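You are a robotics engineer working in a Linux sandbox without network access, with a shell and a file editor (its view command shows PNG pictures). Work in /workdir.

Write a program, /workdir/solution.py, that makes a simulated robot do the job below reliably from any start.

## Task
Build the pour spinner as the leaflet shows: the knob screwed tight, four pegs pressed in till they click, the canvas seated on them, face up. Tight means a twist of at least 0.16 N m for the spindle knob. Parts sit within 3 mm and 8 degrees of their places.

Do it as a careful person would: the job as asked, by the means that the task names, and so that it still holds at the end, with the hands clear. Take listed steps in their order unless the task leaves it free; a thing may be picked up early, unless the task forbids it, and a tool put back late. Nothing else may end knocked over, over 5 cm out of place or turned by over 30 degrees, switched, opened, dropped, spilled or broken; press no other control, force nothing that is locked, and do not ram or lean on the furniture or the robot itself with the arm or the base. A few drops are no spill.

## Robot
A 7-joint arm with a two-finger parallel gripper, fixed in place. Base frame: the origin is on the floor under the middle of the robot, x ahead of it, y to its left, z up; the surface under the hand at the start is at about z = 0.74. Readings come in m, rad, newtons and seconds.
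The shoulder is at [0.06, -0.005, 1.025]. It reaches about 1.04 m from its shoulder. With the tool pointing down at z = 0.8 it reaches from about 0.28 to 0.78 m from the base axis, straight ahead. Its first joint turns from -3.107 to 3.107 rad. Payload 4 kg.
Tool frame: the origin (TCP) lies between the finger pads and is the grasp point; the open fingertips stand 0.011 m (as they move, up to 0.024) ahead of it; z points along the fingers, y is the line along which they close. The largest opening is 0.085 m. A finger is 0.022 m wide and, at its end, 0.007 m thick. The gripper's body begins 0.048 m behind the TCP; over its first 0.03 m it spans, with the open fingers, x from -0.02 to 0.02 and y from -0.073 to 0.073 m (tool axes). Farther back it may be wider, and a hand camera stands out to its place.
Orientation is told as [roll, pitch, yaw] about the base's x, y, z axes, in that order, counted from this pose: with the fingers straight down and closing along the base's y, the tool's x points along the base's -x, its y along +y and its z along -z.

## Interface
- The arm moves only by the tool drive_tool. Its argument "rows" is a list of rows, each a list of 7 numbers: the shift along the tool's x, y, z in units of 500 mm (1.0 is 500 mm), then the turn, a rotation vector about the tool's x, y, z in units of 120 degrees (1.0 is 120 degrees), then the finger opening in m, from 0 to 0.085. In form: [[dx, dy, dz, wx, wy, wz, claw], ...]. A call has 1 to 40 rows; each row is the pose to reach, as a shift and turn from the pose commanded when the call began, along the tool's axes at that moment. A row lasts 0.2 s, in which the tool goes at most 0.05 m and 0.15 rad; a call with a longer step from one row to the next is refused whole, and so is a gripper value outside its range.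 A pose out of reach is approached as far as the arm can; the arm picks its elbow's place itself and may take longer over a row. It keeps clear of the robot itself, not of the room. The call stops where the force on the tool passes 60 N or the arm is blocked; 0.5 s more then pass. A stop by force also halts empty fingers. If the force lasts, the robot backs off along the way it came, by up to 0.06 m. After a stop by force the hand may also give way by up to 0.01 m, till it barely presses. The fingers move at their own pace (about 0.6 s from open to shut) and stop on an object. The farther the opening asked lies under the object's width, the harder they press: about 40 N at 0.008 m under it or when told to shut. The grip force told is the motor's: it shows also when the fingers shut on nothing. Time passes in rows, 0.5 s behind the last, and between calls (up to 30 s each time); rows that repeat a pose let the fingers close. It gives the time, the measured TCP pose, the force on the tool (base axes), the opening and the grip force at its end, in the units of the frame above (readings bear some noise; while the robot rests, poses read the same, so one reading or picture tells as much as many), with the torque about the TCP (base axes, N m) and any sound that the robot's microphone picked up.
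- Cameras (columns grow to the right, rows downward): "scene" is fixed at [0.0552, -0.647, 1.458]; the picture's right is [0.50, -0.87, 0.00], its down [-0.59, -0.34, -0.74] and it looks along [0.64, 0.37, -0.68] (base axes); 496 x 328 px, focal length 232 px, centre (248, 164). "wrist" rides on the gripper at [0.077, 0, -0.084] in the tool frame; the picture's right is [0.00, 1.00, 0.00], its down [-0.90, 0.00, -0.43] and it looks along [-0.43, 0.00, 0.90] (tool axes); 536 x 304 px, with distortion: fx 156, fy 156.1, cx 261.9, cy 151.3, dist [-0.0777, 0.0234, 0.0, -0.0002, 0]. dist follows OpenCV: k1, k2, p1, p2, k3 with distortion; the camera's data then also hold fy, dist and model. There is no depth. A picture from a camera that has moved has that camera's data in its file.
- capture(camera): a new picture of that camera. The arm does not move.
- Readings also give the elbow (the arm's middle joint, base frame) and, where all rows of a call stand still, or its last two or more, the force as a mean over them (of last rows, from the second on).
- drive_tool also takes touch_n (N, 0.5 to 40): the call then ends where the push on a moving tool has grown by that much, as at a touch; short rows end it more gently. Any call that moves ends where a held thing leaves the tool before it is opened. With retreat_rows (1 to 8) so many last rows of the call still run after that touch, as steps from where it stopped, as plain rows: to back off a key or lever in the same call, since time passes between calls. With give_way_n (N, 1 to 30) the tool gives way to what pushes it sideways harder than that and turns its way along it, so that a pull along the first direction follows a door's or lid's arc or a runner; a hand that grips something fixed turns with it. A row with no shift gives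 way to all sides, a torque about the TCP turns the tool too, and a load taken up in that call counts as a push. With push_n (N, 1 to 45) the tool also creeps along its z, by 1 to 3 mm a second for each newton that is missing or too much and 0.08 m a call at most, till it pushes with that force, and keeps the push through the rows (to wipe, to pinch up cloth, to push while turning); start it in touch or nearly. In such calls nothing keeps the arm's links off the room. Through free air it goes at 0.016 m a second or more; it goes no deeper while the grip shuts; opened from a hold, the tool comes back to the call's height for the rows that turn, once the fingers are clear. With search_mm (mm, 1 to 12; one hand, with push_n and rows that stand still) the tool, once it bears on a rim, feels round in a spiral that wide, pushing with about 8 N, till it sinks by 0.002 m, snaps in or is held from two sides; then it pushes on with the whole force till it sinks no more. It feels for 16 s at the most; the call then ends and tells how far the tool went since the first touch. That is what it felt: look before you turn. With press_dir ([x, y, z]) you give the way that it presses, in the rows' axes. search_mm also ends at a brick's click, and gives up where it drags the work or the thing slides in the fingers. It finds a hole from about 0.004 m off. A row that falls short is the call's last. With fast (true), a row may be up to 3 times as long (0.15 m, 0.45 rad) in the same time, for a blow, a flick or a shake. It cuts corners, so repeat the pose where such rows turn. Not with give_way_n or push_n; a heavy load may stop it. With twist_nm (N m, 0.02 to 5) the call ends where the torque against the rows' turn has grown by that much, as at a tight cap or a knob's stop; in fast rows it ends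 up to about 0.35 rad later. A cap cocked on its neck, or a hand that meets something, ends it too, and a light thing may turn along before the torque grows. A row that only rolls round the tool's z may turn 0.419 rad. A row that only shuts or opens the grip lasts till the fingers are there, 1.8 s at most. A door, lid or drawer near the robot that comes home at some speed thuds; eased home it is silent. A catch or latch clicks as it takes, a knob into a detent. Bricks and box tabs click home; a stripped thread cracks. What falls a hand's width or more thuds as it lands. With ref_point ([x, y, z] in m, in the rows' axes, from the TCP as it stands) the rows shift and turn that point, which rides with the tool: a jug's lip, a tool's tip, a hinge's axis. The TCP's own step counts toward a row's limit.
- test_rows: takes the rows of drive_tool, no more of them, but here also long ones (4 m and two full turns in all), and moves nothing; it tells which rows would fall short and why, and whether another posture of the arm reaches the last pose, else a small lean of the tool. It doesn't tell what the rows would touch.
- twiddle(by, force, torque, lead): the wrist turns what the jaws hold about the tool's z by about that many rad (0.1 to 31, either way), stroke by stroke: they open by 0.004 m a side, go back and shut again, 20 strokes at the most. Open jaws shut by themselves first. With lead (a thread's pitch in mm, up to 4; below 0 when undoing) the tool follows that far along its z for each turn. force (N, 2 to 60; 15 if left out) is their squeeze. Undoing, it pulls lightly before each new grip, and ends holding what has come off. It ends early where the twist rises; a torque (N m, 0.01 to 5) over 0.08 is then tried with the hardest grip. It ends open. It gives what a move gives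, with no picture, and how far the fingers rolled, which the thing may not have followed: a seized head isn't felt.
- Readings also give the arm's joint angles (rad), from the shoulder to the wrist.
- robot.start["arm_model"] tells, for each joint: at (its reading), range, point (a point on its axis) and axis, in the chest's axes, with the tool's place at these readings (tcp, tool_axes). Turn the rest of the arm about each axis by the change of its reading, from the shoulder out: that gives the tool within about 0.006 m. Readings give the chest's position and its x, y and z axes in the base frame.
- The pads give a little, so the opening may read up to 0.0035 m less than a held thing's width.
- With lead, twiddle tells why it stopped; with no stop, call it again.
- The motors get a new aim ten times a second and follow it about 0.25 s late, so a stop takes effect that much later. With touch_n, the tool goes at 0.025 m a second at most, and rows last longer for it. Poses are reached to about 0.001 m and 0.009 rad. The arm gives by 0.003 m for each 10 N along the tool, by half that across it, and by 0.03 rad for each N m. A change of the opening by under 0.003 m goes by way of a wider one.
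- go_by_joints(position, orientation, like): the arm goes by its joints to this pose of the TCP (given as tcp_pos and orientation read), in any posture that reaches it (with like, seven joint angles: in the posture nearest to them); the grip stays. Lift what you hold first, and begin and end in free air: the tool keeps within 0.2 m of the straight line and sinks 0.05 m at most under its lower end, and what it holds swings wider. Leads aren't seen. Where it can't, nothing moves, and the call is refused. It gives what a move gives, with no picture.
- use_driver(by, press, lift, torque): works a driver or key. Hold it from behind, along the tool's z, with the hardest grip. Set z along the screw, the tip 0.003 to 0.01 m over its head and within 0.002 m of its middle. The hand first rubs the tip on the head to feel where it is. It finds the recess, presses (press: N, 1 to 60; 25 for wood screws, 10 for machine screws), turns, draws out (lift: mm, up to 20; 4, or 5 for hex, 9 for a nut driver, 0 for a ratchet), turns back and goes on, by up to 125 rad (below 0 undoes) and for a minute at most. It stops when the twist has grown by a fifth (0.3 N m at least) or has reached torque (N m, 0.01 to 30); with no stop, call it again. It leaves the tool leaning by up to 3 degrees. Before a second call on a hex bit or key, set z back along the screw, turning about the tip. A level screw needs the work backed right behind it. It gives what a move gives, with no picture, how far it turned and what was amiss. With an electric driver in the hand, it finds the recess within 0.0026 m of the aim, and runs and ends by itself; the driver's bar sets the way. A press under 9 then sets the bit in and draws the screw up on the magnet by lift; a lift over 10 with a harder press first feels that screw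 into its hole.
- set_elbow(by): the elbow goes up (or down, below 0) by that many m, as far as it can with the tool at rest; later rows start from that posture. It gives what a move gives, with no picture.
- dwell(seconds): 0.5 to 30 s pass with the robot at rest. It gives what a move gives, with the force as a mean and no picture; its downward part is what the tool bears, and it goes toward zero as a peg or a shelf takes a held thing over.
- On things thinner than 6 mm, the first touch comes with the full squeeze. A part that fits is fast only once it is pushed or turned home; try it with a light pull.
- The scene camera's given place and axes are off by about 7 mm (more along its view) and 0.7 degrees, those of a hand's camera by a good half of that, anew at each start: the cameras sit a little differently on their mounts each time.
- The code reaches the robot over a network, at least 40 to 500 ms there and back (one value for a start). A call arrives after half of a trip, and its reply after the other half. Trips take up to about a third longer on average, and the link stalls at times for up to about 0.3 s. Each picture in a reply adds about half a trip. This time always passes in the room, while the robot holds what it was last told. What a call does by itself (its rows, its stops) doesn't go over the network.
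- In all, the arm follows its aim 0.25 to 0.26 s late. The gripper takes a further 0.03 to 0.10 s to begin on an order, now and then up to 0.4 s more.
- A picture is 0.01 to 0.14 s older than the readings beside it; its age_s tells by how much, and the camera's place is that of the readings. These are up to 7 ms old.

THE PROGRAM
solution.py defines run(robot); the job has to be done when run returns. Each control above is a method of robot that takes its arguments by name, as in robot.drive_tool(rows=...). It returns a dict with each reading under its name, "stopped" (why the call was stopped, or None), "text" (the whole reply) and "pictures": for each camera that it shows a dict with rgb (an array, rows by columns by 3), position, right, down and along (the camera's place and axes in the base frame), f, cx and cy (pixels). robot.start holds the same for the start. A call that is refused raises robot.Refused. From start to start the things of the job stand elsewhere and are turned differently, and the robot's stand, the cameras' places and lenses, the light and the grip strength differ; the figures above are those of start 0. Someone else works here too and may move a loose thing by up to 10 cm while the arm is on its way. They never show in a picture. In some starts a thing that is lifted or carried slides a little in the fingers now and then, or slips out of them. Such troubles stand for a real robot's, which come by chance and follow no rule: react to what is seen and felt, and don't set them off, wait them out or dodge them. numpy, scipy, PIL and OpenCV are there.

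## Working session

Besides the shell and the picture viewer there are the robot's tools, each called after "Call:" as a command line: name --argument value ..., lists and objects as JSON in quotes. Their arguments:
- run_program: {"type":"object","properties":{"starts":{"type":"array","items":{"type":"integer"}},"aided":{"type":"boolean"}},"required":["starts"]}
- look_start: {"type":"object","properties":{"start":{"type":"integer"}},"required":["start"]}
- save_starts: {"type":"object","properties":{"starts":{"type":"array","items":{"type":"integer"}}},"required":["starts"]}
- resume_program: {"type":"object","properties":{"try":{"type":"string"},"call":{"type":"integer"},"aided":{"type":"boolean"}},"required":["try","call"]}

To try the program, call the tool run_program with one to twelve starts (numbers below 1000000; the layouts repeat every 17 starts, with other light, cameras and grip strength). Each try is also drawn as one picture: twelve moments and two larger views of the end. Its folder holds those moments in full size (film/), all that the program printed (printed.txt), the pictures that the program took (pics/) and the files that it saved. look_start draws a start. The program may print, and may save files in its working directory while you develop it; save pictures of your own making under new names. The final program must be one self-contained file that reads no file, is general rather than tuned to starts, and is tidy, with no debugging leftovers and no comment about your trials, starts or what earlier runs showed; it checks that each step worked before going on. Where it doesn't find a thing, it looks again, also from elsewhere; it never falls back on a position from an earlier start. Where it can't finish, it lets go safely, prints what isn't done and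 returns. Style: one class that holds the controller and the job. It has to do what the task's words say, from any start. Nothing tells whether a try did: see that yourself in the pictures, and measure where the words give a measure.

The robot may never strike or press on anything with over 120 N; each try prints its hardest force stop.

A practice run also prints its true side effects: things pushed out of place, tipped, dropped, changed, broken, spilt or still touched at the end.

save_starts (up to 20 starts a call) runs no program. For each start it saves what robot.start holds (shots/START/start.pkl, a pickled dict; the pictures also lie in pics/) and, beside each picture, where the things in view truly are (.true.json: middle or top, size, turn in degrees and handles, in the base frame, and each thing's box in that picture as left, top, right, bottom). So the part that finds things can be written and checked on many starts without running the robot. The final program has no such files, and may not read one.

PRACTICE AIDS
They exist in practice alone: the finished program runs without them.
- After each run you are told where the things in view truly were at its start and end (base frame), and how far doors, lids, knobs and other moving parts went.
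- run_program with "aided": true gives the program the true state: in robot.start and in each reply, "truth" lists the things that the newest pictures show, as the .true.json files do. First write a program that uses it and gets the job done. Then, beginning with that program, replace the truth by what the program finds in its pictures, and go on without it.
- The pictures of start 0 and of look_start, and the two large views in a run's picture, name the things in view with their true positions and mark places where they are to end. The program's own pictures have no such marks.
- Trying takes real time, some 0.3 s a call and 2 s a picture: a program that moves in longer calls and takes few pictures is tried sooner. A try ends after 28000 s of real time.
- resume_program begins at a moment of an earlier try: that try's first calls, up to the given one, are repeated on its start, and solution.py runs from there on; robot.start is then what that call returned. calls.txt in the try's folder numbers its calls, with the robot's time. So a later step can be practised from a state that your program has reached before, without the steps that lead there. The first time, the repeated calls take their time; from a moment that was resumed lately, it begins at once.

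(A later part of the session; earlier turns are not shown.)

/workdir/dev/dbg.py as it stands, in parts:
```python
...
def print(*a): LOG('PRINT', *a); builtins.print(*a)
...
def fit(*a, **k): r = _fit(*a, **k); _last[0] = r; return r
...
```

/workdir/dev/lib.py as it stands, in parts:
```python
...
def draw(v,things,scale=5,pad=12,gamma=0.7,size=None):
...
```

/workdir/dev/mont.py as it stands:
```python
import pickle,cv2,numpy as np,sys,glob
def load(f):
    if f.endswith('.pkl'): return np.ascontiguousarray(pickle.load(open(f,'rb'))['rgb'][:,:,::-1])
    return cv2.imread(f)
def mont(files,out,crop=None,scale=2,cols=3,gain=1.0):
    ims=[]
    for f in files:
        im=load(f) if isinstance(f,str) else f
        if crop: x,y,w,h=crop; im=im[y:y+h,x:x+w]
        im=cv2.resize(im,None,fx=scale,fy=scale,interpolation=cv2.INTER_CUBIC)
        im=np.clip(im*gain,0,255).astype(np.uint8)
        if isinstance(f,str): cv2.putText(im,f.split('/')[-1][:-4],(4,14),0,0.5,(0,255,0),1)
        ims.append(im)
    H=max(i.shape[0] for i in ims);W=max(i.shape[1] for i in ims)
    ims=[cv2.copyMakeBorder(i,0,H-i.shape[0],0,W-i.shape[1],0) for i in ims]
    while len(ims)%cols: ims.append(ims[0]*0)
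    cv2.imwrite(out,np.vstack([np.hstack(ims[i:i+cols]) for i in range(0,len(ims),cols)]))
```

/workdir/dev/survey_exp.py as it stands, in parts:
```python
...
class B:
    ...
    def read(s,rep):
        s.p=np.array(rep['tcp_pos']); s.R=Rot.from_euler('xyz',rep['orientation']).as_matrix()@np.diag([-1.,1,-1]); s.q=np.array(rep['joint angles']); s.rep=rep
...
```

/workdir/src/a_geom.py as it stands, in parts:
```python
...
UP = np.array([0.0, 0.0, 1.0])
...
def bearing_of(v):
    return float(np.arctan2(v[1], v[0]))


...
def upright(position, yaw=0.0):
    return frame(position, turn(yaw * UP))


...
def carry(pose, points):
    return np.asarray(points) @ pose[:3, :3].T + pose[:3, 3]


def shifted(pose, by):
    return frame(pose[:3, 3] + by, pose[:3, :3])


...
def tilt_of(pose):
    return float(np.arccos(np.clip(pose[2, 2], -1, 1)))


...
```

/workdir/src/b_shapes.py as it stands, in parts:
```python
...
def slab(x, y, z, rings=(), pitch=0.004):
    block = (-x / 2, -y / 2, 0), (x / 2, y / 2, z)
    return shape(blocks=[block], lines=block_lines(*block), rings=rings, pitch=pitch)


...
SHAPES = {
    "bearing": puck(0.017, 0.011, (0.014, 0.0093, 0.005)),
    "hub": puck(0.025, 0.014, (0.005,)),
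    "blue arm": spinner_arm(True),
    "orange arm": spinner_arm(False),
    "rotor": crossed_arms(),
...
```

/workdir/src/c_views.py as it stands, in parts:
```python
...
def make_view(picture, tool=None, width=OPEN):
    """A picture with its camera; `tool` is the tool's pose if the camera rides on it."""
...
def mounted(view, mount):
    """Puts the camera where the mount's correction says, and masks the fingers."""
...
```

View /workdir/v/a.png

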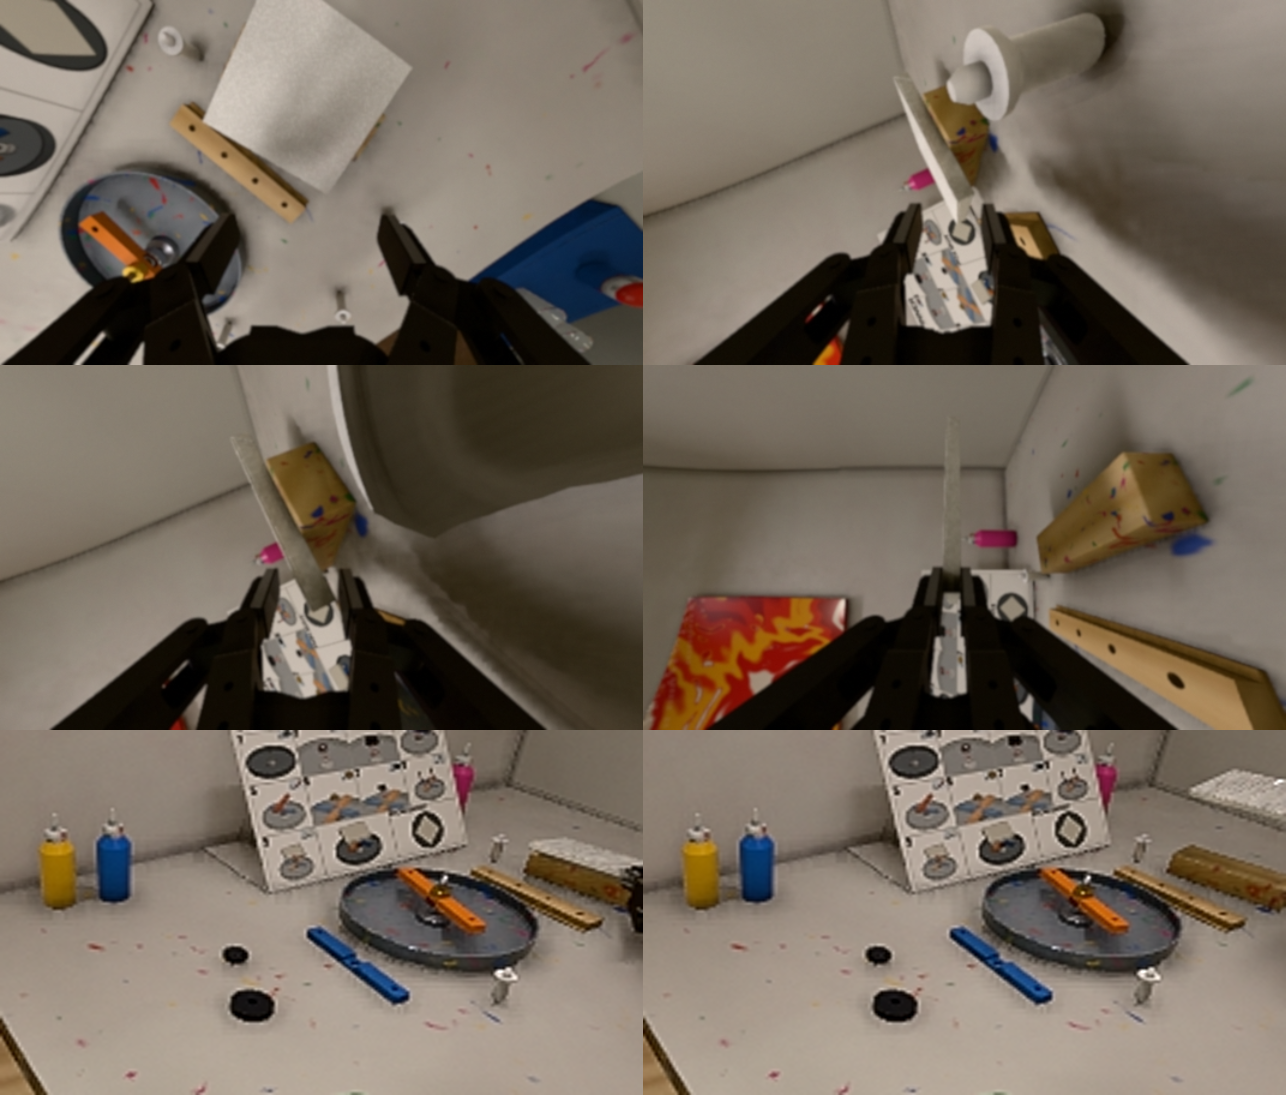

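```bash
cd /workdir && cat >> dev/lib.py <<'E'
def load_run(run):
    d=sorted(glob.glob(f'/workdir/runs/{run}*'))[-1]; f=open(d+'/calls.pkl','rb'); out=[pickle.load(f)]
    try:
        while True: out.append(pickle.load(f))
    except EOFError: pass
    return d,out
def look_at(run,v):
    d,calls=load_run(run); st=pickle.load(open(f'{d}/v{v:03d}.pkl','rb'))
    view=mounted(make_view(calls[st['call']][2]['pictures']['wrist'],st['tool'],st['width']),st['mount'])
    return view,st
E
cat > /tmp/v2.py <<'E'
exec(open('/workdir/dev/lib.py').read())
v,st=look_at('016',12)
P=st['tool']@st['held'][1]; T=st['tool']; B=SHAPES['canvas']
ims=[draw(v,[(B,P)],scale=4)]
B2=slab(.15,.15,.016,pitch=0.002)
for out in (0,0.002,0.004,0.006):
    S=shifted(P,out*T[:3,2])
    r=fit([v],B2,S,(0.001,0.001,0.002,0.01,0.02,0.01),reaches=(5,4,3,2,1.5,1.5),about=np.array([-.066,.066,.008]),axes=T[:3,:3])
    print(out,carry(r.pose,(0,0,.008)),np.degrees(bearing_of(r.pose[:3,0])),np.degrees(tilt_of(r.pose)),r.support,r.seen)
    ims.append(draw(v,[(B2,r.pose)],scale=4))
ims.append(draw(v,[(B2,upright((.601,-.58,.901),np.radians(12)))],scale=4))
mont(ims,'/workdir/v/a.png',scale=1,cols=6)
E
python /tmp/v2.py
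```

```text
0 [ 0.5995 -0.5798  0.9072] 11.390613163728991 0.17920713791658777 0.288224932070397 269.06210354713403
0.002 [ 0.6002 -0.5799  0.9073] 11.406001785795727 0.17354926683605584 0.29108221565854386 268.43859280885977
0.004 [ 0.6012 -0.5797  0.9074] 11.500042761014976 0.17076340874865978 0.2890787704180498 265.6594819290352
0.006 [ 0.6021 -0.5797  0.9075] 11.553447612770363 0.13912357005238596 0.2925272494241899 266.7427309616686
```

View /workdir/v/a.png

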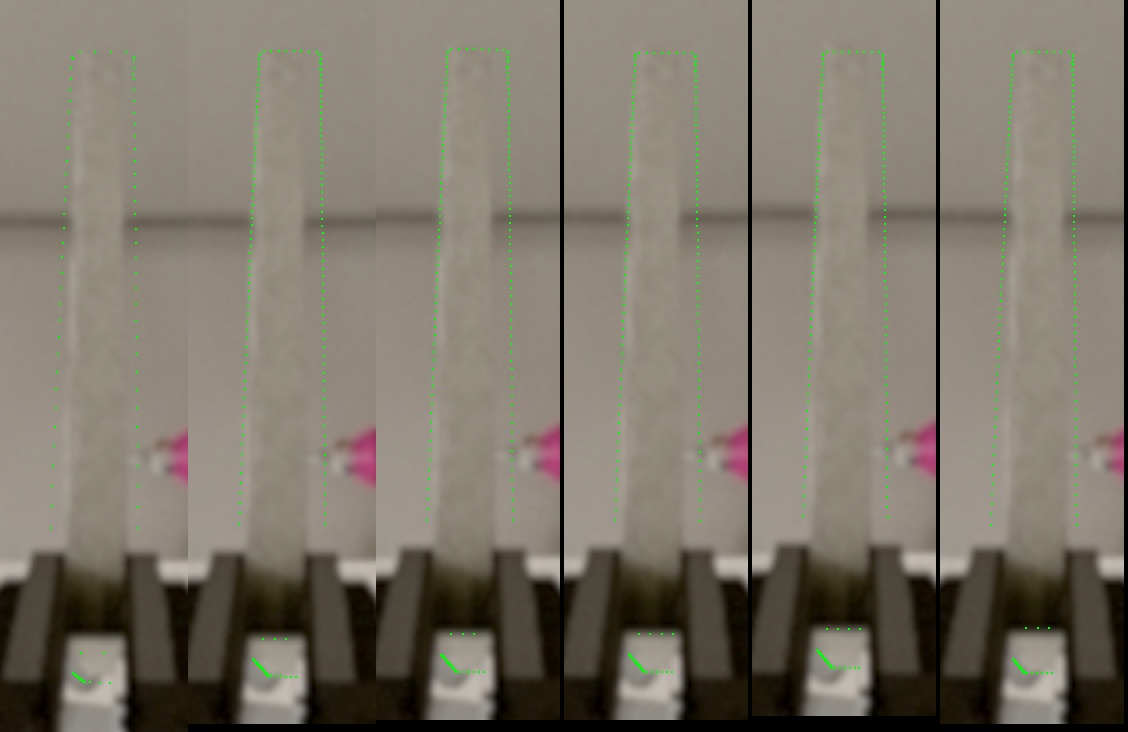

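```bash
cd /workdir && cat > /tmp/v3.py <<'E'
exec(open('/workdir/dev/lib.py').read())
B=slab(.15,.15,.016,pitch=0.004); ims=[]
for n in (2,4):
    v,st=look_at('016',n)
    print([t for t in st['truth'] if 'canvas' in t['name'] and 'peg' not in t['name']])
    P=upright((.599,-.578,.7805),np.radians(11))
    ims.append(draw(v,[(B,P),(SHAPES['rest'],shifted(P,-.04*UP))],size=900,gamma=0.8))
mont(ims,'/workdir/v/a.png',scale=1,cols=6)
E
python /tmp/v3.py
```

```text
[{'name': 'square canvas', 'centre': [0.599, -0.578, 0.788], 'size': [0.15, 0.15, 0.016], 'yaw': -79.0, 'tilt': 0, 'foot_top_z': [0.78, 0.796]}, {'name': 'canvas rest', 'centre': [0.599, -0.578, 0.76], 'size': [0.06, 0.17, 0.04], 'yaw': -79.0, 'tilt': 0, 'foot_top_z': [0.74, 0.78]}]
[{'name': 'square canvas', 'centre': [0.599, -0.578, 0.788], 'size': [0.15, 0.15, 0.016], 'yaw': -79.0, 'tilt': 0, 'foot_top_z': [0.78, 0.796]}, {'name': 'canvas rest', 'centre': [0.599, -0.578, 0.76], 'size': [0.06, 0.17, 0.04], 'yaw': -79.0, 'tilt': 0, 'foot_top_z': [0.74, 0.78]}]
```

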